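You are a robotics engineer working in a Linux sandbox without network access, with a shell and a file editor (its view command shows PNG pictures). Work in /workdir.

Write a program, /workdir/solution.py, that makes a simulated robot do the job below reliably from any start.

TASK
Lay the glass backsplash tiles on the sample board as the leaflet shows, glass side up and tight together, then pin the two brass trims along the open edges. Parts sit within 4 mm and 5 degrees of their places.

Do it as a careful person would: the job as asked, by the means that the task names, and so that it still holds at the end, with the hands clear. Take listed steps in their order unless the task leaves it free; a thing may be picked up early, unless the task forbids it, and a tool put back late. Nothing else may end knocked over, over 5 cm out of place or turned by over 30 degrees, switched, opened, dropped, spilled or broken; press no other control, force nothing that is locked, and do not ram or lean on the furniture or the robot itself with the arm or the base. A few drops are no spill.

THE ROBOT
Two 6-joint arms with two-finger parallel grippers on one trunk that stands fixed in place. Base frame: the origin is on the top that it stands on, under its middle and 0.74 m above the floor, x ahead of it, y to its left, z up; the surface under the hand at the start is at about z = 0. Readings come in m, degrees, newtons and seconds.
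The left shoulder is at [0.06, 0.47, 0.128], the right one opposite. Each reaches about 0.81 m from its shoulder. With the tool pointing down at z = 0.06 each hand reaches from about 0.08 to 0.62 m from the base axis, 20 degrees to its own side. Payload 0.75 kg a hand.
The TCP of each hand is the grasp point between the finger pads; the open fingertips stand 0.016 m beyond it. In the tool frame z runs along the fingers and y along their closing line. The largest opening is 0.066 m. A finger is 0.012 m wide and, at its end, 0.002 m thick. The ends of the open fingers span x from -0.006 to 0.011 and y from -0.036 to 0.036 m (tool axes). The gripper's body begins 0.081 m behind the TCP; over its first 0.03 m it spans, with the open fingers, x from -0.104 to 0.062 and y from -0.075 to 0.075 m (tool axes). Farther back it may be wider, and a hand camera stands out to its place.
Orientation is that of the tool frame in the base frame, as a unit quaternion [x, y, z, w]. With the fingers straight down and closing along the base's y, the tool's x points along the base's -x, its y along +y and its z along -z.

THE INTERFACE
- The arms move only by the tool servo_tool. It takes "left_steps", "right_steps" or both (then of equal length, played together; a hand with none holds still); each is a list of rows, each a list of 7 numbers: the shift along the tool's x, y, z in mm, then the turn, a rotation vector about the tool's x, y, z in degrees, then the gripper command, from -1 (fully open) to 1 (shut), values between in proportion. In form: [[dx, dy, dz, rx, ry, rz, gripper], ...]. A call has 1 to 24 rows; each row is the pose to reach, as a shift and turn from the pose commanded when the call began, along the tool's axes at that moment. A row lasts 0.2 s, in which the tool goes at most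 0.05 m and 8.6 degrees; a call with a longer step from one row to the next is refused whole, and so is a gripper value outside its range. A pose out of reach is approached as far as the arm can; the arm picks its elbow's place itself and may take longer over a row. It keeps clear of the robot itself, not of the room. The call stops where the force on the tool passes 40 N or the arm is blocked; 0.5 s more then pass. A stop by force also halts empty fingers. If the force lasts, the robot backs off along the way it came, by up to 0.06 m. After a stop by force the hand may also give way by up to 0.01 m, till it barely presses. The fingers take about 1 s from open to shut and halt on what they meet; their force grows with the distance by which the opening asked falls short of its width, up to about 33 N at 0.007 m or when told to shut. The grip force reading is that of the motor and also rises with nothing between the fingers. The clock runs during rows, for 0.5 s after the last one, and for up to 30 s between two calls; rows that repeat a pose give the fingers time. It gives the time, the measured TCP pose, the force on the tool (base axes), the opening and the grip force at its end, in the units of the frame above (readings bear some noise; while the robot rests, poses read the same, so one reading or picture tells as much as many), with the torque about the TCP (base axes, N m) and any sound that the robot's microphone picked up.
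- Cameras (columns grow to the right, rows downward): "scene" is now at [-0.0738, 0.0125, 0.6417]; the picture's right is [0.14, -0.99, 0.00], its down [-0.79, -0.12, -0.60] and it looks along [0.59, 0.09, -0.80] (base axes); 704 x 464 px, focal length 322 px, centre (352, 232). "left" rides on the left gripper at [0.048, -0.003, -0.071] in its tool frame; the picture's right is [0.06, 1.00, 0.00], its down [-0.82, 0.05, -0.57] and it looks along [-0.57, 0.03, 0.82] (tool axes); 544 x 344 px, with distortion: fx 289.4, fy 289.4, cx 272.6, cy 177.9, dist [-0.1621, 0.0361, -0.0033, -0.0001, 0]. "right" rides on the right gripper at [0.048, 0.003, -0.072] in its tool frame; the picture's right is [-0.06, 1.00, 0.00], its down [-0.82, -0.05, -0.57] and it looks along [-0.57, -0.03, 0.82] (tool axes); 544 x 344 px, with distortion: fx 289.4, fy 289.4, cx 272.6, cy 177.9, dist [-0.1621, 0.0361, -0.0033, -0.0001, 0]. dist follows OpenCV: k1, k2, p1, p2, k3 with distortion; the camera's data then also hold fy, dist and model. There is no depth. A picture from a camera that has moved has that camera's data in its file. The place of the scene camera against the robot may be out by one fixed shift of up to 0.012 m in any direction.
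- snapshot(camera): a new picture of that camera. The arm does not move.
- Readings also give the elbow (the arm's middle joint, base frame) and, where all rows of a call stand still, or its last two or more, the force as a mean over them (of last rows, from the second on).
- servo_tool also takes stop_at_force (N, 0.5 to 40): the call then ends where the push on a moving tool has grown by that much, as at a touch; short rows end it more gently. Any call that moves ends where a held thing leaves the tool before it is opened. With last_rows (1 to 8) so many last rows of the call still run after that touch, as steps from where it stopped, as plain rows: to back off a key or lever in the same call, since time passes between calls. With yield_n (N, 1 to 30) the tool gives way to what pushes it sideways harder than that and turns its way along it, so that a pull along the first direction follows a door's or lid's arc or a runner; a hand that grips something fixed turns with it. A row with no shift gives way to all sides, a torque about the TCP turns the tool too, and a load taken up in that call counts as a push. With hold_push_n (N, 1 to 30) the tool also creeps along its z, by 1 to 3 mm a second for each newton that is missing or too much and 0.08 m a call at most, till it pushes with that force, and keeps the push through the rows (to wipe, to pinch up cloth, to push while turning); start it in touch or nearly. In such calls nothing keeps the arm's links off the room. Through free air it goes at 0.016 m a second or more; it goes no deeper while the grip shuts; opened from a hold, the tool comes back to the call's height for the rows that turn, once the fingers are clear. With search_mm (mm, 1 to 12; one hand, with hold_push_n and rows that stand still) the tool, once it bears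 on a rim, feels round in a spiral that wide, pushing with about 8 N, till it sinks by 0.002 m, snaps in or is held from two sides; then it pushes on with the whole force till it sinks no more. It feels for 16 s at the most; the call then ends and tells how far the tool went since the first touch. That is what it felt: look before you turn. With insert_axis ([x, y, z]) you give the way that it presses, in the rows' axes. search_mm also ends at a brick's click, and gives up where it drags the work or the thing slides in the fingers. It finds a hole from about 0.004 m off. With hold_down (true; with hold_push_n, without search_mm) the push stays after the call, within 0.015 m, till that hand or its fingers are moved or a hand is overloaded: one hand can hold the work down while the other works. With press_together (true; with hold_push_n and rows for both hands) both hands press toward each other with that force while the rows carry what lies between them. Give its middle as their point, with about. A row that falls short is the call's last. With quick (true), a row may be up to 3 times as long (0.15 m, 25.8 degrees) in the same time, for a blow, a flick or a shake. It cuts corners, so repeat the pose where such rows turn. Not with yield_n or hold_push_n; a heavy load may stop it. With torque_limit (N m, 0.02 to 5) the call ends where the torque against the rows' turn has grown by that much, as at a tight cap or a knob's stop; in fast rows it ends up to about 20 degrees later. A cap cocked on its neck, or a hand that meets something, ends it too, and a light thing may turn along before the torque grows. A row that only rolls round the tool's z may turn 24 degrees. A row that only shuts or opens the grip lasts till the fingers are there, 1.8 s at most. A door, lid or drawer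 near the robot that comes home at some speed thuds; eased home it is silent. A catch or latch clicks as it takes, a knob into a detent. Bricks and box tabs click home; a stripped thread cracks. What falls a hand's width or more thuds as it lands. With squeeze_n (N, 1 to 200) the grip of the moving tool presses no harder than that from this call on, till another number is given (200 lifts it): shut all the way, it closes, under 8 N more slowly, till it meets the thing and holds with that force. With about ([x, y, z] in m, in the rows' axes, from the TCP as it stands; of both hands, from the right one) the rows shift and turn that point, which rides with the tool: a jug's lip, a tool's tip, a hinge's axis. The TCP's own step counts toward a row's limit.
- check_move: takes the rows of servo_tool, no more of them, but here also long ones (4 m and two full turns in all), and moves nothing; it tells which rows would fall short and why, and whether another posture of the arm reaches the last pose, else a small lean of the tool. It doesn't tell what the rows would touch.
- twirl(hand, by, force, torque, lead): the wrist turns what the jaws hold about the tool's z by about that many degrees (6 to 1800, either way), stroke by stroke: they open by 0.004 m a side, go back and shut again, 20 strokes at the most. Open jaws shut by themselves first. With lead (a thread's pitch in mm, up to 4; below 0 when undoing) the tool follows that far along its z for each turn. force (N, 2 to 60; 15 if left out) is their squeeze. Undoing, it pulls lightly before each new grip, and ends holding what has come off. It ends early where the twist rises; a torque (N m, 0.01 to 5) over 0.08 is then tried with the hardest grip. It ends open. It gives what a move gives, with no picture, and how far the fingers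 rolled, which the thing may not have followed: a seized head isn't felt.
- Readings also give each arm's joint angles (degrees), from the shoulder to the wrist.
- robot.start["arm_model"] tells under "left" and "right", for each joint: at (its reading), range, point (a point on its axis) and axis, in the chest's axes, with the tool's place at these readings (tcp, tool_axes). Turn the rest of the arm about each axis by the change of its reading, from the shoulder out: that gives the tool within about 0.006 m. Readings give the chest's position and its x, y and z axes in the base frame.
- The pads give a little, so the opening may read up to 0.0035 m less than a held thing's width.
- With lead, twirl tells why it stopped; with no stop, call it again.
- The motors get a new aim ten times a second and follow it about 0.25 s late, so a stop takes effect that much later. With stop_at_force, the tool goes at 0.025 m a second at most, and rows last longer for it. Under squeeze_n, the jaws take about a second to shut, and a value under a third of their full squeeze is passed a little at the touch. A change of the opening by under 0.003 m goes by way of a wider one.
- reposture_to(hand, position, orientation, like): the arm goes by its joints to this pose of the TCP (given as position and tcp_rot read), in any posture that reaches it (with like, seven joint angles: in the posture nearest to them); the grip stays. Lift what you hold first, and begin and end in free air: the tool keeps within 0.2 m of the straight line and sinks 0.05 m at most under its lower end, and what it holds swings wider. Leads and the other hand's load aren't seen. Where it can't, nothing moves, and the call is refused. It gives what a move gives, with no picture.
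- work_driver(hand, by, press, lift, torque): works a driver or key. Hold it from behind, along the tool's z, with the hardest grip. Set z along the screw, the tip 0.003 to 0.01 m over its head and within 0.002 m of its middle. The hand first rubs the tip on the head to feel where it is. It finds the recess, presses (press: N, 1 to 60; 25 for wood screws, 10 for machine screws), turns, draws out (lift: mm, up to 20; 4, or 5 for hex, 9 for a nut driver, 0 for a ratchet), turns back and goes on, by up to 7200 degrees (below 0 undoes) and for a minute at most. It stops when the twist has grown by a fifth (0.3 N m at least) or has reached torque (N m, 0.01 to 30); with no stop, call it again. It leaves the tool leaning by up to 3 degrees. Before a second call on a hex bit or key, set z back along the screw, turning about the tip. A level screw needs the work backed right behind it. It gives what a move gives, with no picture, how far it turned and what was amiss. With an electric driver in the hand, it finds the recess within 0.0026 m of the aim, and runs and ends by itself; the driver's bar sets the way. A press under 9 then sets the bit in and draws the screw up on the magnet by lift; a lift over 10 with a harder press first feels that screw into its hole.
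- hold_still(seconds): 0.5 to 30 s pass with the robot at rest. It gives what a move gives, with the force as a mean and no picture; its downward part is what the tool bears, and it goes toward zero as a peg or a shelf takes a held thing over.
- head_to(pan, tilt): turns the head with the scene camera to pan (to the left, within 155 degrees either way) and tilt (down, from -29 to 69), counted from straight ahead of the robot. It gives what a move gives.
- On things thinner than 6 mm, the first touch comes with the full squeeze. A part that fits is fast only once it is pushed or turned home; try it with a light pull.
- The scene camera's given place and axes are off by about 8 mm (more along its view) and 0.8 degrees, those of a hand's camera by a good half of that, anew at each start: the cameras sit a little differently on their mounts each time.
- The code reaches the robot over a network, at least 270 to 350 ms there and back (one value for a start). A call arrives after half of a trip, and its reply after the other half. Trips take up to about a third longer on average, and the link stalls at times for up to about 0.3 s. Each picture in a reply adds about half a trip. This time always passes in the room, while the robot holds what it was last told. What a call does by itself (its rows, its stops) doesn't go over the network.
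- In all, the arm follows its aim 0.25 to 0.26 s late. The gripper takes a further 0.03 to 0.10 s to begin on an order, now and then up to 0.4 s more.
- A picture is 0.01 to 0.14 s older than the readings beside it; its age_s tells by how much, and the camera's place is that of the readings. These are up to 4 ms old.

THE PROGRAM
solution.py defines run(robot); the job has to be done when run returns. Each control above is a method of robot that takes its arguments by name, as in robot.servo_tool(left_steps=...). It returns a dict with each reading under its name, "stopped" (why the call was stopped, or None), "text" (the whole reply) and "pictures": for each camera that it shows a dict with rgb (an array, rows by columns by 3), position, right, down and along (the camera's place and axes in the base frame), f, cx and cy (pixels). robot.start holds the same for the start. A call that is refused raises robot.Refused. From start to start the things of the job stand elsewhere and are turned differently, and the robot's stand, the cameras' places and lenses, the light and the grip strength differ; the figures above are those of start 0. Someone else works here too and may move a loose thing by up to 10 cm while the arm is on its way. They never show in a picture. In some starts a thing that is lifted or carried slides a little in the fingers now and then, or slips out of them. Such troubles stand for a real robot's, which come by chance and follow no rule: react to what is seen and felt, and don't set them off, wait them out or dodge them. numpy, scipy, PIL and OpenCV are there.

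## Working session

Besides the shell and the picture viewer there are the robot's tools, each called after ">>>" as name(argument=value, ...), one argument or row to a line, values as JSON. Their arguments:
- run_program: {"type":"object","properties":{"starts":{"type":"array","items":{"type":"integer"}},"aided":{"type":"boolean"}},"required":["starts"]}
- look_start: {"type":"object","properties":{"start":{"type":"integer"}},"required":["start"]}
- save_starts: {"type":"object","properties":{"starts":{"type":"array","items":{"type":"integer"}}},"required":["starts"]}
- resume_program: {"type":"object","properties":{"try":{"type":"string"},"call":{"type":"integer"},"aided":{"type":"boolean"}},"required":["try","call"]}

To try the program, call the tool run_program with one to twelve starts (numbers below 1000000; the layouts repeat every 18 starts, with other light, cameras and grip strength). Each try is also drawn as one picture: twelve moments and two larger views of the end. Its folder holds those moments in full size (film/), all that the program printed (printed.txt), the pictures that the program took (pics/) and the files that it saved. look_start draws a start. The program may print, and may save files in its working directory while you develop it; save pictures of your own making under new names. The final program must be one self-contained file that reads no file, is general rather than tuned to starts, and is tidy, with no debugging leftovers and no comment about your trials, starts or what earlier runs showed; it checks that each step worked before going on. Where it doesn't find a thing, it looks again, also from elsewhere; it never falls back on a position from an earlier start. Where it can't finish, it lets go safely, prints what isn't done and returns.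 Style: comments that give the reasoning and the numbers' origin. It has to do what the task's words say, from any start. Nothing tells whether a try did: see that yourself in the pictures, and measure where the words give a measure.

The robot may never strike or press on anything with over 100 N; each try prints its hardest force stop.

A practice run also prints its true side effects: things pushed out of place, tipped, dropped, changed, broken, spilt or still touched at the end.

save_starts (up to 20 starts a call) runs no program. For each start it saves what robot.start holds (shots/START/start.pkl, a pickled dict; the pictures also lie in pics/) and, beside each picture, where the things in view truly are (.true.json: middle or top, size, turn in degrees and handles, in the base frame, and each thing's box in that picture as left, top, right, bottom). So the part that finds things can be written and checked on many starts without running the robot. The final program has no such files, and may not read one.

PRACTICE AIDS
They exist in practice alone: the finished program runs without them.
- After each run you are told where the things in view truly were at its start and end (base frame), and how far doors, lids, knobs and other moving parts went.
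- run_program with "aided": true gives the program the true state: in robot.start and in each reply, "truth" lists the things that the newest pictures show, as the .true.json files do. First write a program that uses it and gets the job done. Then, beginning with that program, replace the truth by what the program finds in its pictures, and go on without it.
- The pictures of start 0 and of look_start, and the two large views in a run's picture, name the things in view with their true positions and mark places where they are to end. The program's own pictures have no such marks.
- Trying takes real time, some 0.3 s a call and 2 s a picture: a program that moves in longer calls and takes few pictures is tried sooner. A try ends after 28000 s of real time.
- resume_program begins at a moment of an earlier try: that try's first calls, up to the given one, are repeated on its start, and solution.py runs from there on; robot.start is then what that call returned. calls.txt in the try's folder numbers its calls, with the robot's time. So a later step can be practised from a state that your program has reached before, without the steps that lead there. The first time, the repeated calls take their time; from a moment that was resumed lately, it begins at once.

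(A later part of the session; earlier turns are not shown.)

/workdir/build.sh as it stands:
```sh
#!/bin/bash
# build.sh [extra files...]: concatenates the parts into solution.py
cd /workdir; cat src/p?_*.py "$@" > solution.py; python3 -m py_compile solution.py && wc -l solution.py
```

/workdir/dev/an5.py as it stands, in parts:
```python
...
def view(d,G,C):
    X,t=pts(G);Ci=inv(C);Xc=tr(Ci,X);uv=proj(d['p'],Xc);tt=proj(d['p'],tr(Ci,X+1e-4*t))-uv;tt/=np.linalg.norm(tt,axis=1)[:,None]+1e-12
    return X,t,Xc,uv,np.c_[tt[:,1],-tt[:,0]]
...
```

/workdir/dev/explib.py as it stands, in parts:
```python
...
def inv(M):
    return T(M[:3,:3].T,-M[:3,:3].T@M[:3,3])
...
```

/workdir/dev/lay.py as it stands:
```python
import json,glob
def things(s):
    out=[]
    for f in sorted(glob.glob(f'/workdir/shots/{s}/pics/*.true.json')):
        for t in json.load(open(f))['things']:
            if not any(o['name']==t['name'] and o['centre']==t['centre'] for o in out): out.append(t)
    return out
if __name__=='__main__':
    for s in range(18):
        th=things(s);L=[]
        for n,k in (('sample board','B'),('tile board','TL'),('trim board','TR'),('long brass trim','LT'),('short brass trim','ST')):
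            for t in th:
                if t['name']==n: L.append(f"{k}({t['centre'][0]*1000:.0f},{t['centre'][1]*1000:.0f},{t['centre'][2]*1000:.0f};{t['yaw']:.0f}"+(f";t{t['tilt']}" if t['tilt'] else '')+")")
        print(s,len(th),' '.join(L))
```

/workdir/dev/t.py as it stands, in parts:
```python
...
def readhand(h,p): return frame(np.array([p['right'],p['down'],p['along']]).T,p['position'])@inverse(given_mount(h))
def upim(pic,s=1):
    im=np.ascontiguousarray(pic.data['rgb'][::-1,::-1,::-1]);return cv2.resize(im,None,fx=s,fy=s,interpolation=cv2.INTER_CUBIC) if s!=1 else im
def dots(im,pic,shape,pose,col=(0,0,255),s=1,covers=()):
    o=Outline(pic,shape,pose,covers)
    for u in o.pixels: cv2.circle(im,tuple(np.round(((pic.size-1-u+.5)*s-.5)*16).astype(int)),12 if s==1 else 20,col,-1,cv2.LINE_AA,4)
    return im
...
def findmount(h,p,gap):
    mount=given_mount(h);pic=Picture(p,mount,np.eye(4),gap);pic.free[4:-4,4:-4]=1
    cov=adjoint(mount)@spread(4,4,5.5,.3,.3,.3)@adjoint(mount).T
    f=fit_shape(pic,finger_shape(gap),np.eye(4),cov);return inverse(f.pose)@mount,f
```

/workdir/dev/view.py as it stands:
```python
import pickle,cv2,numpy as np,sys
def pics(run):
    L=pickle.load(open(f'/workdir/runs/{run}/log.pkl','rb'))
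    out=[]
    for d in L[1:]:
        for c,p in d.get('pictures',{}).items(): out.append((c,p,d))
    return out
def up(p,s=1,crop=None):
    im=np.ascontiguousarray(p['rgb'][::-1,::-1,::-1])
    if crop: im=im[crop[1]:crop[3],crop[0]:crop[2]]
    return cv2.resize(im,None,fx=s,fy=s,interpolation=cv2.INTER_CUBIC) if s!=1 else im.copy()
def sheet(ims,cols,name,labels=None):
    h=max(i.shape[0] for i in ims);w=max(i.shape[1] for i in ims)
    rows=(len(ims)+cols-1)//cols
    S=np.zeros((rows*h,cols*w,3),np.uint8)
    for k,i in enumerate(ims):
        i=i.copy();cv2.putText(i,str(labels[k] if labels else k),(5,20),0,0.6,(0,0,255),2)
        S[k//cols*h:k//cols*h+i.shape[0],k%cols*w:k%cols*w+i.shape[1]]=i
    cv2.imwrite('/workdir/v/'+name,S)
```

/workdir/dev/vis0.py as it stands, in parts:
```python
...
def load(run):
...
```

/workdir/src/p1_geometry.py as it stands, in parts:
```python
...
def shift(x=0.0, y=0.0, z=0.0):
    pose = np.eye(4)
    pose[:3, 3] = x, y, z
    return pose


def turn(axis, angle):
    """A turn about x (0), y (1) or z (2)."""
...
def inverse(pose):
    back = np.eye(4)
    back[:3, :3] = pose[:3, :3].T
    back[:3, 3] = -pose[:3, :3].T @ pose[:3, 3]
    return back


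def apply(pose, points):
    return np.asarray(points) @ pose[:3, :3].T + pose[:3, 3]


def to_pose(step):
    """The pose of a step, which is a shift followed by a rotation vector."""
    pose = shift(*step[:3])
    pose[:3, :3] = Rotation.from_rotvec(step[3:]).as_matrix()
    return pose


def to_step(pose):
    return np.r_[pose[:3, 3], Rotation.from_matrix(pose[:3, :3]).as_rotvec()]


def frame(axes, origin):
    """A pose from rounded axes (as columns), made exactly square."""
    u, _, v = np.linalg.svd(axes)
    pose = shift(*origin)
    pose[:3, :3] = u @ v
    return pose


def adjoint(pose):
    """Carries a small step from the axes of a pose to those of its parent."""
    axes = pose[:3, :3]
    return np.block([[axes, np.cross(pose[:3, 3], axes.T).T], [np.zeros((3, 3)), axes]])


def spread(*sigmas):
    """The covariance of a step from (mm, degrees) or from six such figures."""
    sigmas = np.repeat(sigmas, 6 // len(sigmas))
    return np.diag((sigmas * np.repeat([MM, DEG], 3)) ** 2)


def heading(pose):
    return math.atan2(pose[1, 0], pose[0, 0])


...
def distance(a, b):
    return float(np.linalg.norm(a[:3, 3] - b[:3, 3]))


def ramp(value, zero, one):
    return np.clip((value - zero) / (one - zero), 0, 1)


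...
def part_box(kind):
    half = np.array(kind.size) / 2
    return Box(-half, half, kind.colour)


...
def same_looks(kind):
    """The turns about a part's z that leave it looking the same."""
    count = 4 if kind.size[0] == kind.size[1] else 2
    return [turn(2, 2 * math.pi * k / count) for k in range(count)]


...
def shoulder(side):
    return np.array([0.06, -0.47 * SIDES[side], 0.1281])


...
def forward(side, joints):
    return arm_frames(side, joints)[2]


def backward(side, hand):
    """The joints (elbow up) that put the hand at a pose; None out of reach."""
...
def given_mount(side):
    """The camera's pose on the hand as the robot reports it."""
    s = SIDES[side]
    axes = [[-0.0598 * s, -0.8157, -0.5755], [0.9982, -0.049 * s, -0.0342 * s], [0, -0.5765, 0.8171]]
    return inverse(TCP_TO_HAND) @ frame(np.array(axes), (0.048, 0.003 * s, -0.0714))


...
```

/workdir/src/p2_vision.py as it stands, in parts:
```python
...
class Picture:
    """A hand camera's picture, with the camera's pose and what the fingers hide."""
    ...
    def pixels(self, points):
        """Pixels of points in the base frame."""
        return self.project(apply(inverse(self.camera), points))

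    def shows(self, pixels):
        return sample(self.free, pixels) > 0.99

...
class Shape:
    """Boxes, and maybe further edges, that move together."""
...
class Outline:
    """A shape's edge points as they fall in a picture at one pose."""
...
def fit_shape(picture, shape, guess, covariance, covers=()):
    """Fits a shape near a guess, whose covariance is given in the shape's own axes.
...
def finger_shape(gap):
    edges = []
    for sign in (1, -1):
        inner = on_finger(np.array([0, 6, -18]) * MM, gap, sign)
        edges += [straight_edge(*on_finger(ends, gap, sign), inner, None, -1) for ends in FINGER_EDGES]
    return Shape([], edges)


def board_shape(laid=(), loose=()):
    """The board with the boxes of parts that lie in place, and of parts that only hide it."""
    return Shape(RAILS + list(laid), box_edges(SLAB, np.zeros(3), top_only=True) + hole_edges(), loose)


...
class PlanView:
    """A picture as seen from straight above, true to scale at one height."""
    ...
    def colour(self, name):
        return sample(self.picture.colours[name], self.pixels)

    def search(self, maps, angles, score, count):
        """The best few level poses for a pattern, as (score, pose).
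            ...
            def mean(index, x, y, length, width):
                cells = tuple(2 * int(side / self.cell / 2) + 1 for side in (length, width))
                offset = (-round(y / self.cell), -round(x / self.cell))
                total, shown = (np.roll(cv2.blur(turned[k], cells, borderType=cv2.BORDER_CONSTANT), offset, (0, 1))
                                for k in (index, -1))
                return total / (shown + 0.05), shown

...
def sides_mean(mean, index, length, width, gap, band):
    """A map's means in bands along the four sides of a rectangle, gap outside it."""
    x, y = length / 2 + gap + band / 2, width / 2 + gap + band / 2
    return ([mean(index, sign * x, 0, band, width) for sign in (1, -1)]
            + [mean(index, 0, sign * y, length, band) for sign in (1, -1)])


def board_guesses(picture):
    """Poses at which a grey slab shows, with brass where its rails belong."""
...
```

```bash
cd /workdir && cat > src/p3_arm.py <<'EOF'
# ---------------------------------------------------------------------------
# Moving an arm
# ---------------------------------------------------------------------------

# Friction stops each joint this far short of its command, whichever way it
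# goes (measured from commands and readings; 9 mm at the hand for the shoulder).
JOINT_LAG = np.array([0.2, 1.3, 0.55, 0.25, 0.4, 0.35]) * DEG
ROW_SHIFT, ROW_TURN, CALL_ROWS = 49 * MM, 8.4 * DEG, 24  # the limits of servo_tool
TRAVEL_STEP, CAREFUL_STEP = 30 * MM, 8 * MM  # per row of 0.2 s
SAFE_LEEWAY = 8 * DEG  # what JOINT_LOW and JOINT_HIGH leave to the real limits


class Trouble(Exception):
    """A step didn't work out."""


class Arm:
    """One arm. Poses are true ones: its calibration is added to what it reads."""

    def __init__(self, robot, side):
        self.robot, self.side = robot, side
        self.offsets = np.zeros(6)
        self.mount = given_mount(side)
        self.read(robot.start)
        self.opening = self.gap
        self.command, self.command_known = self.reading, False

    def read(self, reply):
        self.reading = shift(*reply[self.side + "_position"])
        self.reading[:3, :3] = Rotation.from_quat(reply[self.side + "_tcp_rot"]).as_matrix()
        self.gap = reply[self.side + "_finger_gap"]
        self.force = np.array(reply[self.side + "_contact_force"])

    @property
    def joints(self):
        return backward(self.side, self.reading @ TCP_TO_HAND) + self.offsets

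    @property
    def hand(self):
        return forward(self.side, self.joints)

    def solve(self, hand, leeway=0.0):
        """The true joints for a pose, or None if they aren't within their ranges."""
        joints = backward(self.side, hand)
        if joints is None:
            return None
        read = joints - self.offsets
        return joints if np.all((read > JOINT_LOW - leeway) & (read < JOINT_HIGH + leeway)) else None

    def picture(self):
        data = self.robot.snapshot(camera=self.side)["pictures"][self.side]
        # The arm settles a little after a call, so the picture's own pose is the fresher reading.
        camera = frame(np.array([data["right"], data["down"], data["along"]]).T, data["position"])
        self.reading = camera @ inverse(TCP_TO_HAND @ given_mount(self.side))
        return Picture(data, self.mount, self.hand, self.gap)

    def line(self, start, goal, step):
        """Joints along a straight line of the hand, turning as the joints would by themselves."""
        end = self.solve(goal, SAFE_LEEWAY / 2)
        if end is None:
            raise Trouble(f"the {self.side} arm can't reach {np.round(goal[:3, 3], 3)}")
        begin = forward(self.side, start)
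        count = math.ceil(max(distance(begin, goal) / step, np.abs(end - start).max() / (6 * DEG), 1))
        swung, straight = np.linspace(start, end, count + 1)[1:], []
        for joints, place in zip(swung, np.linspace(begin[:3, 3], goal[:3, 3], count + 1)[1:]):
            pose = forward(self.side, joints)
            pose[:3, 3] = place
            straight.append(self.solve(pose, SAFE_LEEWAY))
        return list(swung) if any(joints is None for joints in straight) else straight

    def move(self, *legs, step=TRAVEL_STEP, pressing=False, **options):
        """Plays legs in order, each a pose to go to, a (pose, step) pair or a new opening.

        Returns why the robot stopped short, or None.
        """
        joints, rows = self.joints, []
        for leg in legs:
            if isinstance(leg, float):
                self.opening = leg
                rows.append((rows[-1][0] if rows else self.command, leg))
                continue
            goal, pace = leg if isinstance(leg, tuple) else (leg, step)
            for ahead in self.line(joints, goal, pace):
                lead = JOINT_LAG * np.clip((ahead - joints) / (0.01 * DEG), -1, 1)
                rows.append((self._tool(ahead + lead), self.opening))
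                joints = ahead
            # The joints need 0.4 s to catch up. Then the command falls back
            # to where they are, or they would slowly creep on toward it.
            rows += [rows[-1]] * 2 + [(self._tool(joints), self.opening)]
        stopped = self.play(rows, **options)
        if not (stopped or pressing):
            # The robot doesn't tell its command, but in free air the reading now shows it.
            drift = to_step(inverse(self.command) @ self.reading)
            self.command = self.command @ to_pose(drift * (0.3 if self.command_known else 1))
            self.command_known = True
        return stopped

    def reach(self, goal, within=0.8 * MM):
        """Corrects what a move has left of its error."""
        for _ in range(3):
            error = to_step(inverse(self.hand) @ goal)
            if np.linalg.norm(error * np.repeat([1, 0.1], 3)) < within or self.move(goal):
                return

    def _tool(self, joints):
        return forward(self.side, joints - self.offsets) @ inverse(TCP_TO_HAND)

    def play(self, rows, **options):
        """Sends (tool pose, opening) rows, split as the robot's limits ask."""
        fine, last = [], self.command
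        for pose, opening in rows:
            step = to_step(inverse(last) @ pose)
            count = math.ceil(max(np.linalg.norm(step[:3]) / ROW_SHIFT, np.linalg.norm(step[3:]) / ROW_TURN, 1))
            fine += [(last @ to_pose(step * (k + 1) / count), opening) for k in range(count)]
            last = pose
        for first in range(0, len(fine), CALL_ROWS):
            chunk = fine[first:first + CALL_ROWS]
            steps = [(to_step(inverse(self.command) @ pose) / np.repeat([MM, DEG], 3)).round(3).tolist()
                     + [float(np.clip(1 - 2 * opening / FULL_GAP, -1, 1))] for pose, opening in chunk]
            reply = self.robot.servo_tool(**{self.side + "_steps": steps}, **options)
            self.read(reply)
            self.command, self.opening = chunk[-1]
            if reply["stopped"]:
                self.command, self.command_known = self.reading, False
                return reply["stopped"]
        return None


EOF
python3 - <<'EOF'
import re
s=open('/workdir/src/p2_vision.py').read()
s+='''def part_guesses(picture, kind, height, count):
    """Poses at which a patch of a part's colour and size shows."""
    plan = PlanView(picture, height + kind.size[2] / 2, 3 * MM)
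    own = plan.colour(kind.colour)
    length, width = kind.size[:2]

    def score(mean):
        # Glare hides the glass's colour in places, so it counts for a little.
        inside, shown = mean(1, 0, 0, length - 3 * MM, width - 3 * MM)
        sides = sides_mean(mean, 0, length, width, 6 * MM, 9 * MM)
        spill = np.max([outside + 0.4 * (1 - seen) for outside, seen in sides], 0)
        return inside * ramp(shown, 0.3, 0.8) - 0.6 * spill - 0.1 * sum(outside for outside, _ in sides)

    angles = np.arange(0, 360 / len(same_looks(kind)), 4 if kind.colour == "brass" else 7.5) * DEG
    found = plan.search([own, np.maximum(own, 0.5 * plan.colour("glare"))], angles, score, count)
    return [pose @ shift(z=-kind.size[2] / 2) for value, pose in found if value > 0.2]


'''
open('/workdir/src/p2_vision.py','w').write(s)
EOF
cat > dev/tp1.py <<'EOF'
exec(open('/workdir/dev/t.py').read())
from lay import things
KINDS=[GREEN,GREEN_HALF,WHITE,WHITE_HALF,TEAL,TEAL_HALF,MOSAIC,LONG_TRIM,SHORT_TRIM]
ims=[];labs=[]
for s in range(int(sys.argv[1]),int(sys.argv[2])):
    st=pickle.load(open(f'/workdir/shots/{s}/start.pkl','rb'));th=things(s)
    for h in SIDES:
        p=st['pictures'][h];gap=st[h+'_finger_gap'];m,_=findmount(h,p,gap)
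        pic=Picture(p,m,readhand(h,p),gap);im=upim(pic);t0=time.process_time();out=[]
        for k in KINDS:
            for g in part_guesses(pic,k,0.026,3):
                sh=Shape([part_box(k)]);f=fit_shape(pic,sh,g,spread(8,8,12,4,4,5))
                d=min([np.linalg.norm(f.pose[:2,3]-t['centre'][:2]) for t in th if t['name']==k.name]+[9])
                out.append('%s %.2f/%d d%.0f'%(k.name[:11],f.support,f.seen,d*1e3))
                dots(im,pic,sh,f.pose,(0,0,255) if f.support>.6 else (255,0,255))
        print(s,h,'%.1fs'%(time.process_time()-t0),' | '.join(out));ims.append(im);labs.append(f'{s}{h[0]}')
sheet(ims,4,'a.png',labs)
EOF
export OMP_NUM_THREADS=1; python3 dev/tp1.py 0 8
```

```text
0 left 2.3s green tile 0.52/173 d280 | green tile 0.71/159 d277 | green tile 0.50/160 d132 | green half  1.00/79 d9 | green half  1.00/80 d7 | green half  1.00/81 d4 | white tile 0.99/217 d20 | white tile 0.98/217 d19 | white tile 0.71/128 d383 | white half  0.99/124 d11 | white half  0.99/124 d10 | white half  0.22/133 d4 | teal tile 0.98/252 d7 | teal tile 0.76/267 d7 | teal tile 0.21/246 d11 | teal half t 0.95/119 d9 | teal half t 0.98/119 d9 | teal half t 0.95/119 d8 | long brass  0.94/316 d558 | long brass  0.39/384 d650 | long brass  0.68/341 d640 | short brass 0.56/312 d544 | short brass 0.65/306 d544 | short brass 0.65/342 d558
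0 right 2.4s green tile 0.53/196 d383 | green tile 0.57/195 d392 | green tile 0.90/172 d30 | green half  0.73/104 d416 | green half  0.39/121 d427 | green half  0.10/153 d646 | white tile 0.99/191 d10 | white tile 0.98/193 d11 | white tile 0.24/162 d252 | white half  0.18/108 d614 | white half  0.16/164 d580 | white half  0.75/76 d376 | teal tile 0.44/206 d618 | teal tile 0.52/190 d603 | teal tile 0.36/195 d640 | teal half t 0.76/110 d441 | teal half t 0.57/125 d440 | teal half t 0.51/123 d443 | blue mosaic 0.94/308 d8 | blue mosaic 0.99/229 d10 | blue mosaic 0.92/288 d18 | long brass  0.82/344 d105 | long brass  0.82/342 d104 | long brass  0.81/341 d109 | short brass 0.97/301 d11 | short brass 0.98/300 d8 | short brass 0.80/351 d36
1 left 2.1s green tile 0.94/251 d8 | green tile 0.98/168 d9 | green tile 0.98/250 d8 | green half  0.97/164 d12 | green half  0.97/164 d12 | green half  0.96/165 d12 | white tile 0.21/245 d364 | white tile 0.17/108 d424 | white tile 0.05/157 d406 | white half  0.47/50 d363 | white half  0.33/120 d303 | white half  0.53/64 d365 | teal tile 0.52/231 d9000 | teal tile 0.51/214 d9000 | teal tile 0.50/224 d9000 | teal half t 0.97/147 d14 | teal half t 0.97/147 d14 | teal half t 0.57/143 d11 | long brass  0.56/341 d537 | long brass  0.63/303 d514 | long brass  0.91/248 d486 | short brass 0.91/248 d414 | short brass 0.69/305 d442 | short brass 0.91/210 d380
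1 right 1.4s white tile 0.29/163 d1174 | white tile 0.30/162 d1182 | white tile 0.18/180 d1176 | white half  0.09/120 d1063 | white half  0.08/119 d1064 | white half  0.23/119 d1067
2 left 2.7s green tile 0.98/140 d11 | green tile 0.98/134 d29 | green tile 0.50/235 d140 | green half  1.00/122 d18 | green half  0.22/116 d22 | green half  1.00/125 d17 | white tile 0.89/272 d7 | white tile 0.72/289 d11 | white tile 0.27/264 d15 | white half  0.96/197 d13 | white half  0.96/198 d13 | white half  0.93/198 d13 | teal tile 0.48/197 d284 | teal tile 0.59/189 d243 | teal tile 0.35/202 d271 | teal half t 0.93/139 d18 | teal half t 0.94/139 d17 | teal half t 0.86/142 d24 | blue mosaic 0.34/301 d643 | blue mosaic 0.41/285 d674 | blue mosaic 0.32/316 d585 | long brass  0.27/558 d728 | long brass  0.28/520 d745 | long brass  0.33/450 d809 | short brass 0.41/379 d9000 | short brass 0.98/235 d9000 | short brass 0.70/250 d9000
2 right 3.0s green tile 0.70/189 d395 | green tile 0.87/194 d390 | green tile 0.70/172 d396 | green half  0.56/113 d512 | green half  0.60/111 d533 | green half  0.35/119 d484 | white tile 0.43/175 d296 | white tile 0.51/210 d263 | white tile 0.33/173 d292 | white half  0.36/114 d415 | white half  0.22/150 d493 | white half  0.40/114 d388 | teal half t 0.22/133 d502 | teal half t 0.43/137 d512 | teal half t 0.66/128 d509 | blue mosaic 0.95/272 d9 | blue mosaic 0.78/308 d9 | blue mosaic 0.90/263 d9 | long brass  0.60/401 d378 | long brass  0.27/371 d435 | long brass  0.28/371 d408 | short brass 0.96/257 d9000 | short brass 0.75/308 d9000 | short brass 0.39/282 d9000
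3 left 2.6s green tile 0.97/136 d30 | green tile 0.98/136 d29 | green tile 0.42/111 d49 | green half  0.25/92 d172 | green half  0.57/189 d67 | green half  0.57/190 d67 | white tile 0.97/165 d26 | white tile 0.51/283 d126 | white tile 0.55/276 d102 | white half  1.00/190 d24 | white half  1.00/190 d24 | white half  0.91/189 d25 | teal tile 0.47/182 d522 | teal tile 0.54/182 d522 | teal tile 0.41/185 d529 | teal half t 0.57/189 d146 | teal half t 0.57/190 d146 | teal half t 0.30/117 d280 | blue mosaic 0.44/193 d346 | blue mosaic 0.45/194 d375 | blue mosaic 0.47/181 d343 | long brass  0.72/331 d550 | long brass  0.72/331 d550 | long brass  0.61/399 d584 | short brass 0.99/245 d453 | short brass 0.82/291 d474 | short brass 0.66/319 d495
3 right 2.3s green tile 0.84/189 d19 | green tile 0.71/185 d408 | green tile 0.74/183 d403 | green half  0.27/135 d511 | green half  0.62/138 d506 | green half  0.56/112 d444 | white tile 0.53/173 d228 | white tile 0.27/145 d250 | white tile 0.64/213 d199 | white half  0.29/91 d398 | white half  0.46/119 d480 | white half  0.36/143 d438 | teal tile 0.27/189 d595 | teal half t 0.49/142 d379 | teal half t 0.30/128 d376 | teal half t 0.68/120 d391 | blue mosaic 0.88/286 d24 | blue mosaic 0.94/199 d23 | blue mosaic 0.57/294 d28 | long brass  0.88/412 d387 | long brass  0.99/372 d380 | long brass  0.82/450 d397 | short brass 0.97/351 d291 | short brass 0.96/375 d303 | short brass 0.96/312 d277
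4 left 2.1s green tile 1.00/196 d25 | green tile 0.79/199 d37 | green tile 0.77/212 d38 | green half  0.22/142 d108 | green half  0.26/141 d80 | green half  0.78/140 d126 | white tile 0.94/221 d25 | white tile 0.66/231 d43 | white tile 0.63/237 d31 | white half  1.00/157 d19 | white half  1.00/157 d19 | white half  0.50/172 d33 | teal half t 0.69/158 d178 | teal half t 0.47/161 d202 | teal half t 0.19/158 d200 | long brass  0.82/346 d539 | long brass  0.91/303 d538 | long brass  0.71/393 d543 | short brass 0.84/296 d623 | short brass 0.77/334 d625 | short brass 0.78/306 d628
4 right 2.3s green tile 0.71/219 d436 | green tile 0.68/314 d178 | green tile 0.71/221 d433 | green half  0.36/143 d448 | green half  0.26/145 d460 | green half  0.43/213 d615 | white tile 0.98/314 d9 | white tile 0.98/315 d9 | white tile 0.16/221 d237 | white half  0.13/207 d555 | white half  0.75/219 d553 | white half  0.75/219 d553 | teal tile 0.68/314 d692 | teal tile 0.67/314 d692 | teal tile 0.67/314 d692 | teal half t 0.43/213 d641 | teal half t 0.43/213 d641 | teal half t 0.59/218 d596 | blue mosaic 0.45/306 d47 | blue mosaic 0.40/338 d47 | blue mosaic 0.22/314 d67 | long brass  0.95/484 d444 | long brass  0.97/419 d490 | long brass  0.97/407 d498 | short brass 0.97/376 d486 | short brass 0.93/338 d572 | short brass 0.85/373 d485
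5 left 2.7s green tile 0.99/222 d14 | green tile 0.70/225 d9 | green tile 0.19/237 d1 | green half  0.98/174 d10 | green half  0.98/173 d10 | green half  0.96/175 d10 | white tile 1.00/166 d17 | white tile 1.00/166 d17 | white tile 0.13/138 d40 | white half  0.36/152 d280 | white half  0.34/155 d212 | white half  0.58/155 d223 | teal tile 0.16/196 d267 | teal tile 0.09/196 d265 | teal tile 0.44/252 d249 | teal half t 0.25/120 d6 | teal half t 0.99/115 d8 | teal half t 0.99/117 d8 | long brass  0.82/441 d393 | long brass  0.62/459 d428 | long brass  0.51/464 d460 | short brass 0.84/326 d493 | short brass 0.84/328 d493 | short brass 0.61/333 d538
5 right 2.6s green tile 0.74/198 d395 | green tile 0.79/188 d406 | green tile 0.82/199 d390 | green half  0.42/117 d482 | green half  0.38/120 d499 | green half  0.38/111 d412 | white tile 0.64/177 d301 | white tile 0.55/152 d318 | white tile 0.63/185 d298 | white half  0.42/148 d403 | white half  0.48/70 d397 | white half  0.48/140 d519 | teal half t 0.19/138 d463 | teal half t 0.41/138 d458 | teal half t 0.69/127 d456 | blue mosaic 0.90/280 d10 | blue mosaic 0.91/247 d9 | blue mosaic 0.62/247 d48 | long brass  0.42/341 d495 | long brass  0.31/383 d463 | long brass  0.52/411 d323 | short brass 0.72/275 d378 | short brass 0.66/311 d361 | short brass 0.98/206 d416
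6 left 2.4s green tile 0.98/123 d25 | green tile 0.30/147 d37 | green tile 0.28/162 d37 | green half  0.36/82 d136 | green half  0.96/86 d18 | green half  0.27/102 d99 | white tile 0.76/140 d298 | white tile 0.63/165 d315 | white tile 0.50/270 d137 | white half  1.00/182 d23 | white half  1.00/182 d22 | white half  0.99/183 d22 | teal half t 0.57/183 d182 | teal half t 0.37/125 d298 | teal half t 0.57/183 d182 | long brass  1.00/420 d645 | long brass  0.99/418 d644 | long brass  0.88/398 d642 | short brass 0.94/342 d526 | short brass 0.97/342 d526 | short brass 0.96/296 d529
6 right 2.2s green tile 0.88/199 d18 | green tile 0.89/198 d19 | green tile 0.88/204 d22 | green half  0.13/131 d649 | green half  0.70/166 d651 | green half  0.47/134 d604 | white tile 0.51/194 d280 | white tile 0.39/192 d299 | white tile 0.67/189 d270 | white half  0.19/126 d533 | white half  0.32/126 d511 | white half  0.44/88 d359 | teal half t 0.27/116 d478 | teal half t 0.54/109 d471 | teal half t 0.38/118 d468 | blue mosaic 0.80/240 d23 | blue mosaic 0.78/158 d17 | blue mosaic 0.60/233 d50 | short brass 0.92/280 d520 | short brass 0.92/275 d526 | short brass 0.87/282 d532
7 left 2.1s green half  1.00/59 d17 | green half  1.00/60 d14 | green half  0.24/76 d10 | white tile 0.98/114 d18 | white tile 0.99/114 d15 | white tile 0.30/145 d273 | white half  0.65/105 d238 | white half  0.63/103 d243 | white half  0.13/98 d162 | teal tile 0.98/225 d19 | teal tile 0.84/223 d21 | teal tile 0.23/218 d22 | teal half t 0.99/114 d16 | teal half t 0.99/114 d17 | teal half t 0.47/113 d17 | blue mosaic 0.37/195 d95 | blue mosaic 0.39/194 d105 | long brass  0.80/356 d610 | long brass  1.00/288 d602 | long brass  0.72/393 d618 | short brass 1.00/290 d513 | short brass 1.00/289 d513 | short brass 0.72/323 d520
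7 right 2.3s green tile 0.71/192 d424 | green tile 0.79/170 d436 | green tile 0.90/158 d452 | green half  0.50/110 d479 | green half  0.46/111 d503 | green half  0.50/128 d452 | white tile 0.63/187 d247 | white tile 0.44/175 d255 | white tile 0.81/210 d34 | white half  0.75/171 d498 | white half  0.77/176 d497 | white half  0.20/178 d491 | teal half t 0.28/131 d454 | teal half t 0.63/127 d450 | teal half t 0.58/127 d445 | blue mosaic 0.96/285 d15 | blue mosaic 0.86/315 d16 | blue mosaic 0.94/270 d25 | long brass  0.89/363 d174 | long brass  0.90/356 d114 | long brass  0.95/357 d125 | short brass 0.90/358 d15 | short brass 0.88/330 d42 | short brass 0.88/331 d42
```

View /workdir/v/a.png

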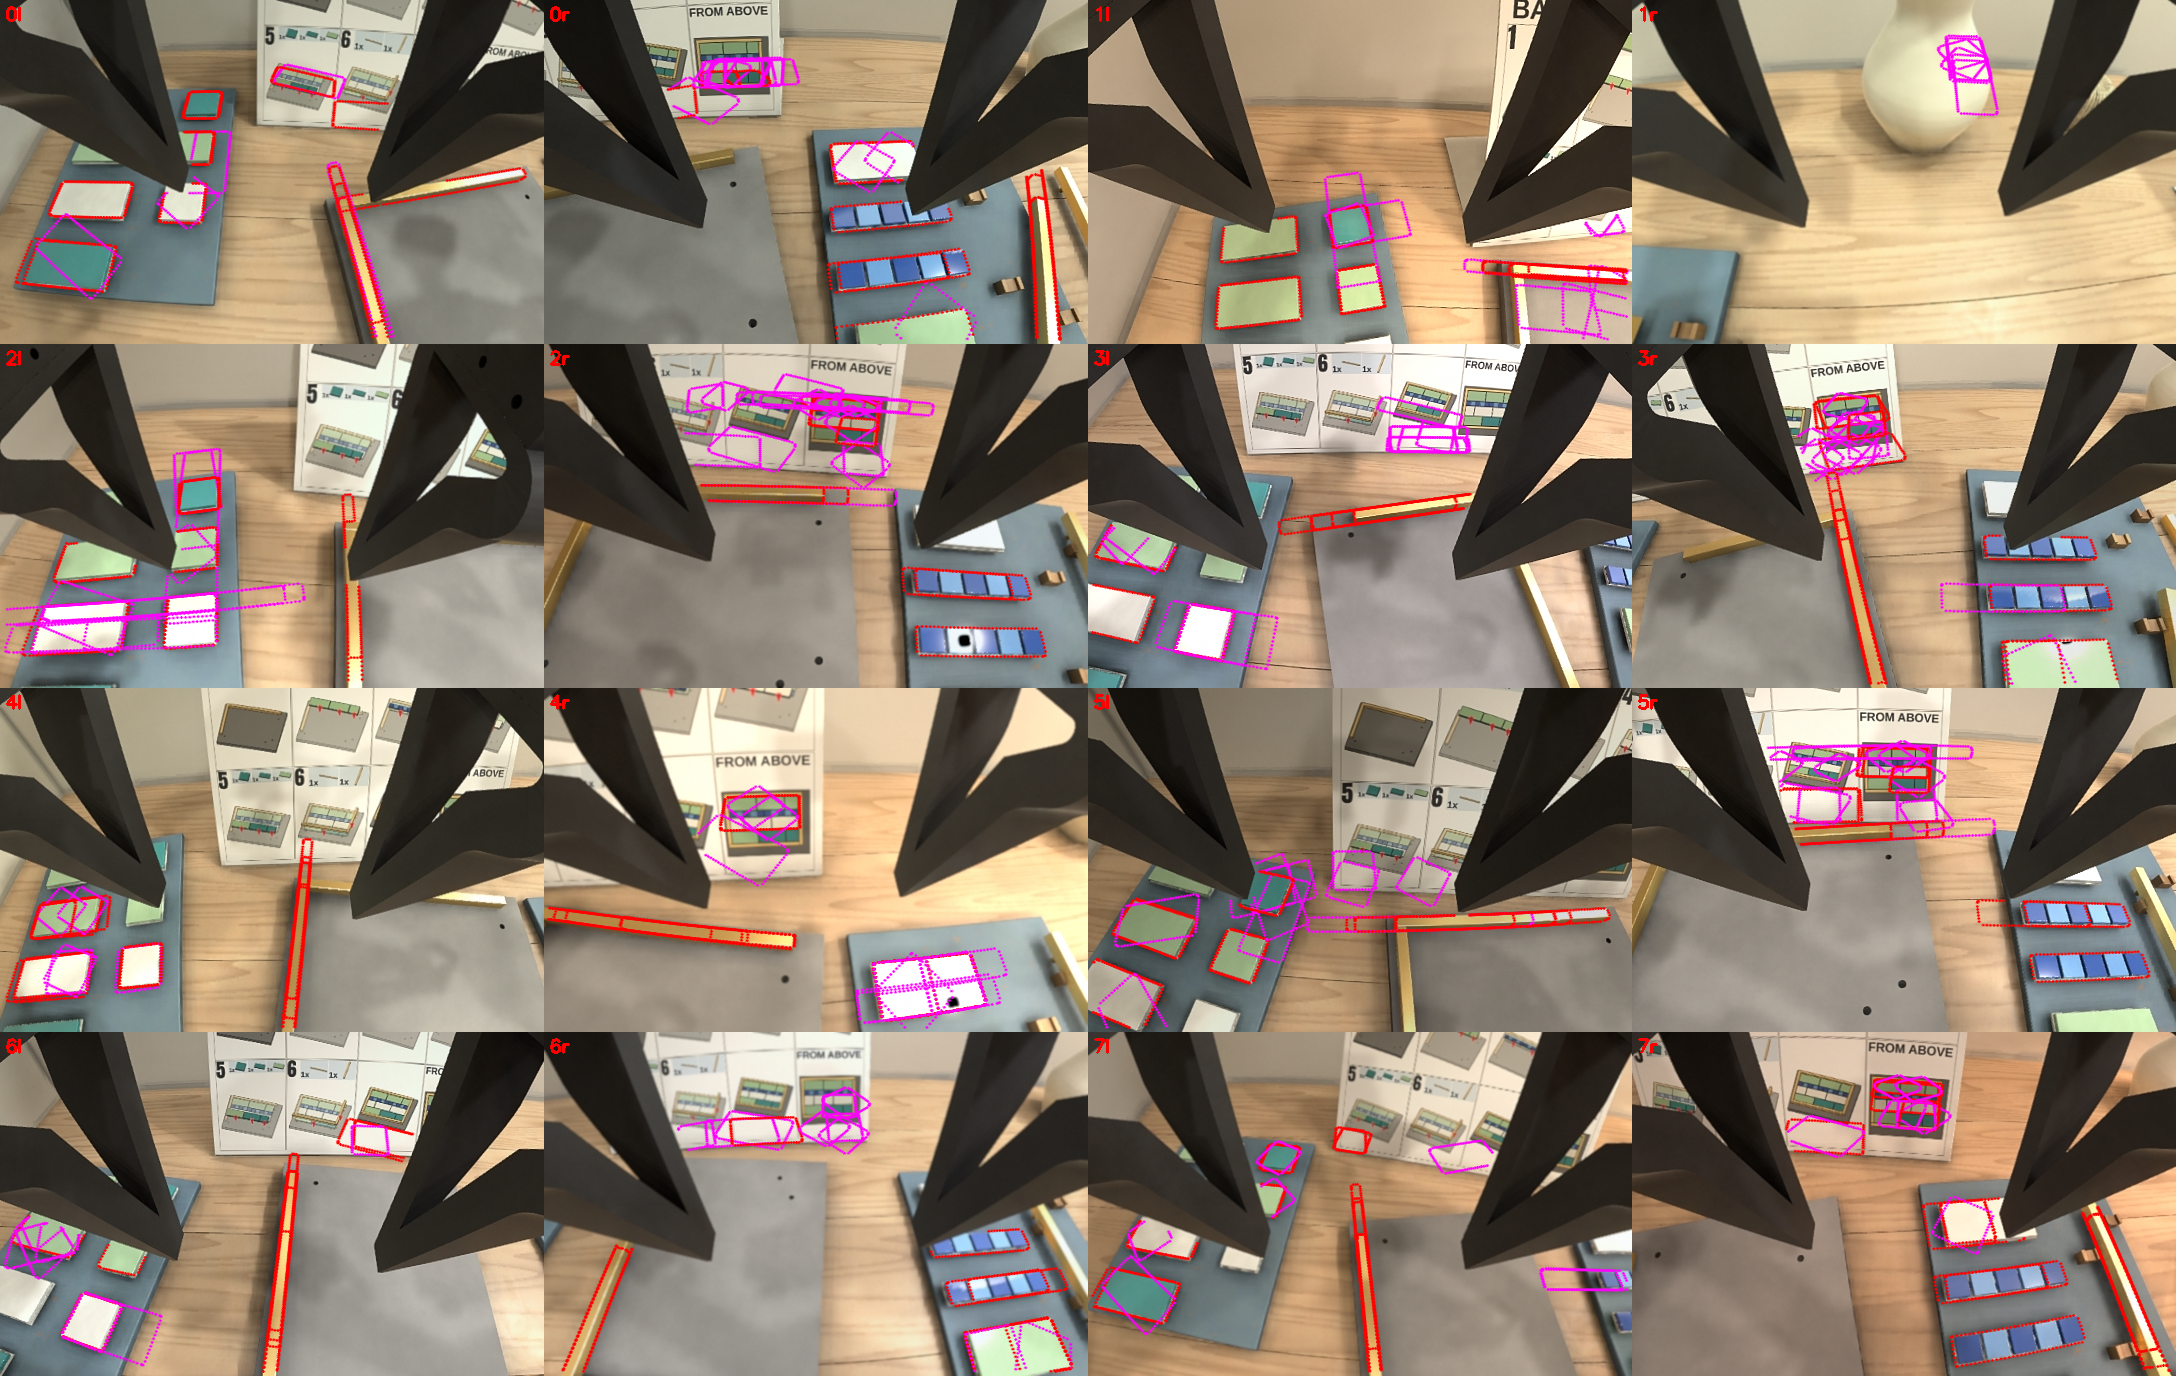

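```bash
cd /workdir && cat > src/p4_bench.py <<'EOF'
# ---------------------------------------------------------------------------
# What is known of the bench
# ---------------------------------------------------------------------------

# The joints read off by constant angles, drawn anew at each start. With those
# known, the hand's pose is still out by about this much, changing with posture.
OFFSET_SIGMA = np.array([1.5, 1.5, 1.5, 3, 3, 3]) * DEG
LEFT_OVER = spread(1.8, 0.45)
GOOD_SUPPORT = 0.72


class Calibration:
    """A Kalman filter over both arms' joint offsets and the board's place and heading."""

    def __init__(self):
        self.state = np.zeros(15)
        self.covariance = np.diag(np.r_[OFFSET_SIGMA, OFFSET_SIGMA, 1, 1, 10] ** 2)

    def board(self, state=None):
        x, y, angle = (self.state if state is None else state)[12:]
        return shift(x, y, BOARD_TOP) @ turn(2, angle)

    def learn(self, arm, fit):
        """Takes in a fit of the board, made where the arm now stands. False if it makes no sense."""
        own = slice(0, 6) if arm.side == "left" else slice(6, 12)
        read, seen = arm.joints - arm.offsets, inverse(arm.hand) @ fit.pose

        def miss(state):
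            return to_step(inverse(forward(arm.side, read + state[own]) @ seen) @ self.board(state))

        # Second try: the board is loose, and may have been moved since the last view.
        for moved in (self.covariance[12, 12] == 1, True):
            prior, covariance = self.state.copy(), self.covariance.copy()
            if moved:
                prior[12:] = *fit.pose[:2, 3], heading(fit.pose)
                covariance[12:, 12:] += np.diag([0.1, 0.1, 0.5]) ** 2
            state = prior
            for _ in range(3):
                slopes = np.array([miss(state + 1e-6 * step) - miss(state) for step in np.eye(15)]).T / 1e-6
                surprise = slopes @ (state - prior) - miss(state)
                weights = np.linalg.inv(slopes @ covariance @ slopes.T + fit.covariance + LEFT_OVER)
                gain = covariance @ slopes.T @ weights
                state = prior + gain @ surprise
            if surprise @ weights @ surprise < 30:  # chi-square, 6 degrees of freedom
                self.state, self.covariance = state, covariance - gain @ slopes @ covariance
                return True
        return False


class Thing:
    """The board or a part, followed from picture to picture."""

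    def __init__(self, kind, pose, covariance=LEFT_OVER):
        self.kind, self.pose, self.covariance = kind, pose, covariance
        self.seen_from = None

    def prior(self, picture):
        """The pose's covariance as this picture sees it: it grows with the hand's way since the last one."""
        share = 1.0
        if self.seen_from is not None:
            way = to_step(inverse(self.seen_from) @ picture.hand)
            share = min(1.0, np.linalg.norm(way[:3]) / 0.1 + np.linalg.norm(way[3:]) / 0.5)
        return self.covariance + share * LEFT_OVER + spread(0.3, 0.1)

    def follow(self, picture, shape, covers=(), slack=spread(8, 8, 4, 1.5, 1.5, 5)):
        """Fits the thing where it should be, and also with the slack that a nudge would need."""
        prior = self.prior(picture)
        near, far = (fit_shape(picture, shape, self.pose, prior + more, covers) for more in (0, slack))
        fit = far if far.support > near.support + 0.04 else near
        if fit.support < GOOD_SUPPORT or fit.seen < 60:
            return False
        self.pose, self.covariance, self.seen_from = fit.pose, fit.covariance, picture.hand
        return True


def find_mount(arm):
    """Finds where the camera truly sits, from the open fingers in its picture."""
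    picture = arm.picture()
    picture.camera, picture.free[4:-4, 4:-4] = arm.mount, 1
    # The task gives about 4 mm and 0.4 degrees for this error.
    turned = adjoint(arm.mount)
    fit = fit_shape(picture, finger_shape(arm.gap), np.eye(4), turned @ spread(4, 4, 5.5, 0.3, 0.3, 0.3) @ turned.T)
    if fit.support > 0.85:
        arm.mount = inverse(fit.pose) @ arm.mount
    return fit.support > 0.85


def find_board(picture, shape, covers=(), near=None):
    """The best fit of the board anywhere in a picture, or None."""
    wide = spread(12, 12, 12, 4, 4, 5)
    fits = [] if near is None else [fit_shape(picture, shape, near, wide, covers)]
    if not fits or fits[0].support < 0.85:
        fits += [fit_shape(picture, shape, guess, wide, covers) for guess in board_guesses(picture)]
    fits = [fit for fit in fits if fit.support > GOOD_SUPPORT and fit.seen > 500 and fit.covariance[:2, :2].trace() < (3 * MM) ** 2]
    return max(fits, key=lambda fit: fit.support, default=None)


def hand_pose(x, y, z, facing, lean=0.0):
    """A hand whose camera faces this way; the fingers lean that way too by lean."""
    return shift(x, y, z) @ turn(2, facing) @ turn(1, -lean) @ POINTING_DOWN


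def vantage(target, height, facing, lean):
    """The hand at a height, with a point just under the fingertips in its picture."""
    hand = hand_pose(0, 0, height, facing, lean)
    eye, ray = apply(hand, (0.044, 0, -0.087)), hand[:3, :3] @ (-0.35, 0, 1)
    return shift(*(target - eye - ray * (target[2] - eye[2]) / ray[2])) @ hand


EOF
cat > src/debug.py <<'EOF'


# ---- development hooks (not in the final program) ----
import pickle as _pk, time as _tm, traceback as _tb
LOG = dict(pics=[], fits=[], calls=[], notes=[])
_U = np.array([1e3] * 3 + [1 / DEG] * 3)
np.set_printoptions(precision=1, suppress=True, linewidth=200)
_T = dict(t=0.0, n=0)
def _where():
    return '>'.join(f.name for f in _tb.extract_stack()[:-2] if f.name not in ('run', '_run', '<module>', '<lambda>', '<genexpr>', '<listcomp>', 'wrapped') and 'solution' in f.filename)
class _Spy:
    def __init__(s, r): s._r = r; s.start = r.start; s.Refused = r.Refused
    def __getattr__(s, name):
        f = getattr(s._r, name)
        def call(**k):
            r = f(**k); _T['n'] += 1
            _T['t'] = r.get('time_s', _T['t'])
            if r.get('truth'): _T['truth'] = r['truth']
            LOG['calls'].append(dict(n=_T['n'], name=name, args=k, where=_where(), reply={a: b for a, b in r.items() if a != 'pictures'}))
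            if r.get('stopped'): print('  [call %d t=%.0f stopped: %s]' % (_T['n'], _T['t'], r['stopped']))
            return r
        return call
_pic0 = Arm.picture
def _pic(self):
    p = _pic0(self); p.index = len(LOG['pics'])
    d = dict(p.data); d['rgb'] = cv2.imencode('.png', d['rgb'])[1]
    LOG['pics'].append(dict(data=d, mount=self.mount, hand=p.hand, gap=p.gap, side=self.side, n=_T['n'], t=_T['t'], where=_where(), offsets=self.offsets.copy(), truth=_T.get('truth')))
    return p
Arm.picture = _pic
_fit0 = fit_shape
def fit_shape(picture, shape, guess, covariance, covers=()):
    f = _fit0(picture, shape, guess, covariance, covers)
    try: px = Outline(picture, shape, f.pose, covers).pixels.astype(np.float16)
    except Exception: px = np.zeros((0, 2))
    LOG['fits'].append(dict(pic=getattr(picture, 'index', -1), where=_where(), guess=guess, prior=covariance, fit=tuple(f), px=px, camera=picture.camera,
        boxes=[tuple(b) for b in shape.boxes], plain=[tuple(b) for b in shape.plain], covers=[(tuple(b), p) for b, p in covers]))
    return f
def note(*a):
    s = '%d t=%.0f p%d ' % (_T['n'], _T['t'], len(LOG['pics']) - 1) + ' '.join(str(x) for x in a); LOG['notes'].append(s); print(s)
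_run = run
def run(robot):
    try: _run(_Spy(robot))
    except Exception: print(_tb.format_exc()[-1500:])
    finally:
        print('calls', _T['n'], 'pics', len(LOG['pics']), 'sim s', _T['t'], 'cpu', round(_tm.process_time()))
        _pk.dump(LOG, open('log.pkl', 'wb'))
EOF
cat > dev/e4.py <<'EOF'
def run(robot):
    arms={s:Arm(robot,s) for s in SIDES}
    def park(a): a.move(hand_pose(0.27,-0.48*SIDES[a.side],0.2,0),FULL_GAP)
    for a in arms.values():
        park(a); note('mount',find_mount(a))
    cal=Calibration();board=None
    for a in arms.values():
        s=SIDES[a.side]
        if board is None:
            a.move(vantage(np.array([0.33,0.05,0.02]),0.22,s*45*DEG,-10*DEG))
            fit=find_board(a.picture(),board_shape());cal.learn(a,fit);board=cal.board()
        for face,lean,z in((0,-15,.2),(60,0,.14),(110,-15,.13),(0,25,.1),(-50,0,.14),(-90,-15,.15)):
            to=board[:3,3]-shoulder(a.side);to[2]=0;d=to/np.linalg.norm(to)
            for back in np.arange(0,0.2,0.01):
                H=vantage(board[:3,3]-back*d,z,math.atan2(to[1],to[0])-s*face*DEG,lean*DEG)
                if a.solve(H) is not None:break
            else: continue
            a.move(H);err=to_step(inverse(a.hand)@H)*_U
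            fit=find_board(a.picture(),board_shape(),near=board)
            ok=fit is not None and cal.learn(a,fit)
            note(a.side,'err',err,'back',back,ok,fit and (round(fit.support,2),to_step(inverse(board)@fit.pose)*_U))
            arms['left'].offsets,arms['right'].offsets=cal.state[:6].copy(),cal.state[6:12].copy();board=cal.board()
        park(a)
    note(cal.state[:12]/DEG,to_step(board)*_U,np.sqrt(np.diag(cal.covariance))[:12]/DEG)
    B=Thing(None,board);a=arms['left'];laid=[]
    tiles=[t for t in robot.start['truth'] if t['centre'][1]>0.25]
    y=CORNER[1]
    x=CORNER[0]
    for kind in (GREEN,GREEN,GREEN_HALF):
        t=[t for t in tiles if t['name']==kind.name][0];tiles.remove(t)
        T=Thing(kind,shift(*t['centre'])@turn(2,t['yaw']*DEG),spread(8,8,4,1,1,3));sh=Shape([part_box(kind)])
        P=shift(x+kind.size[0]/2,y-kind.size[1]/2,0.004);x+=kind.size[0]
        def okp(H): return a.solve(H) is not None and a.solve(shift(z=.05)@H) is not None
        plan=None
        for lean in sorted(range(-25,36,5),key=abs):
            G=shift(z=-0.0025+TIP_HALF_WIDTH*abs(math.sin(lean*DEG)))@turn(1,-lean*DEG)@POINTING_DOWN
            for u in same_looks(kind):
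                for v in (np.eye(4),turn(2,math.pi)):
                    if plan is None and okp(T.pose@u@G) and okp(B.pose@P@v@G): plan=G,u,v
        G,u,v=plan;T.pose=T.pose@u;P=P@v
        a.move(shift(z=.04)@T.pose@G,FULL_GAP);old=T.pose
        note('tile',T.follow(a.picture(),sh),to_step(inverse(old)@T.pose)*_U,np.sqrt(np.diag(T.covariance))*_U)
        a.move(shift(z=.04)@T.pose@G,(T.pose@G,CAREFUL_STEP));note('err',to_step(inverse(a.hand)@T.pose@G)*_U);old=T.pose
        note('tile',T.follow(a.picture(),sh),to_step(inverse(old)@T.pose)*_U,np.sqrt(np.diag(T.covariance))*_U)
        a.reach(T.pose@G);note('err',to_step(inverse(a.hand)@T.pose@G)*_U)
        a.move(0.0,pressing=True);note('gap',a.gap);hold=inverse(a.hand)@T.pose
        a.move((shift(z=.04)@a.hand,CAREFUL_STEP));pic=a.picture()
        f=fit_shape(pic,sh,pic.hand@hold,spread(2,2,2,2,2,2));note('inhand',round(f.support,2),to_step(inverse(hold)@inverse(pic.hand)@f.pose)*_U,a.gap);hold=inverse(pic.hand)@f.pose
        spot=shift(.004,-.012,0)@P
        a.move(shift(z=.04)@B.pose@spot@inverse(hold));pic=a.picture();old=B.pose
        f=fit_shape(pic,sh,pic.hand@hold,spread(2,2,2,2,2,2));note('inhand',round(f.support,2),to_step(inverse(hold)@inverse(pic.hand)@f.pose)*_U,a.gap);hold=inverse(pic.hand)@f.pose
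        note('board',B.follow(pic,board_shape(loose=laid),[(part_box(kind),f.pose)]),to_step(inverse(old)@B.pose)*_U,np.sqrt(np.diag(B.covariance))*_U)
        H=B.pose@shift(z=.001)@spot@inverse(hold)
        a.move(shift(z=.03)@H,(H,CAREFUL_STEP));note('err',to_step(inverse(a.hand)@H)*_U,a.force);pic=a.picture();old=B.pose
        note('board',B.follow(pic,board_shape(loose=laid),[(part_box(kind),pic.hand@hold)]),to_step(inverse(old)@B.pose)*_U,np.sqrt(np.diag(B.covariance))*_U)
        H=B.pose@shift(-.002,-.012,0.0005)@P@inverse(hold)
        a.move((H,0.003),pressing=True);note('slide',to_step(inverse(B.pose)@a.hand@hold@inverse(P))*_U,a.force);a.picture()
        a.move(kind.size[1]+0.006,(shift(z=.025)@H,CAREFUL_STEP));a.picture()
        touch=kind.size[1]/2+0.0018+0.44*0.006
        def at(dy,z): return B.pose@shift(0,-touch-dy,z+0.0005)@P@G
        a.move(0.0,at(.02,.02),(at(.02,0),CAREFUL_STEP));note('err',to_step(inverse(a.hand)@at(.02,0))*_U,a.force);a.picture()
        a.move((at(-.002,0),.004),pressing=True);note('pushed',to_step(inverse(at(0,0))@a.hand)*_U,a.force);a.picture()
        a.move((at(.005,0),.004),at(.005,.05),FULL_GAP);pic=a.picture();old=B.pose
        c=P[:3,3];h=np.array(kind.size)/2;laid.append(Box(c-h,c+h,kind.colour))
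        note('board',B.follow(pic,board_shape(loose=laid)),to_step(inverse(old)@B.pose)*_U)
        note('truth',[(t['name'][:11],t['centre'],t['yaw']) for t in _T['truth'] if t['name']=='sample board' or (t['centre'][1]<0.3 and t['centre'][1]>-0.08 and 'tile' in t['name'])])
    a.move(vantage(B.pose[:3,3],0.1,-60*DEG,0));a.picture()
    park(a)
EOF
./build.sh dev/e4.py src/debug.py
cat > dev/show.py <<'EOF'
# show.py RUN i,j,k|a:b [cols] [scale] [nodots]: pictures of a dev run with the last fits drawn
import sys,pickle,cv2,numpy as np,glob
sys.path.insert(0,'/workdir/dev')
from view import sheet
run=sorted(glob.glob('/workdir/runs/*'+sys.argv[1]))[-1];L=pickle.load(open(run+'/log.pkl','rb'))
idx=[]
for part in sys.argv[2].split(','):
    if ':' in part: a,b=part.split(':');idx+=range(int(a),min(int(b),len(L['pics'])))
    else: idx.append(int(part))
cols=int(sys.argv[3]) if len(sys.argv)>3 else 3;s=float(sys.argv[4]) if len(sys.argv)>4 else 1
ims=[];labs=[]
for i in idx:
    p=L['pics'][i];im=np.ascontiguousarray(cv2.imdecode(p['data']['rgb'],1)[::-1,::-1,::-1]);H,W=im.shape[:2]
    if s!=1: im=cv2.resize(im,None,fx=s,fy=s,interpolation=cv2.INTER_CUBIC if s>1 else cv2.INTER_AREA)
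    F=[f for f in L['fits'] if f['pic']==i%len(L['pics'])]
    if len(sys.argv)<=5:
        for f in F:
            if f['fit'][2]<0.5 and len(F)>6: continue
            for u in f['px'].astype(float): cv2.circle(im,tuple(np.round(((np.array([W,H])-1-u+.5)*s-.5)*16).astype(int)),int(10*max(s,1)**.5),(0,0,255) if f['fit'][2]>.72 else (255,0,255),-1,cv2.LINE_AA,4)
    ims.append(im);labs.append('%d %s %s'%(i,p['where'].split('>')[-1][:14],' '.join('%.2f'%f['fit'][2] for f in F[:5])))
sheet(ims,cols,'a.png',labs)
EOF
```

```text
989 solution.py
```

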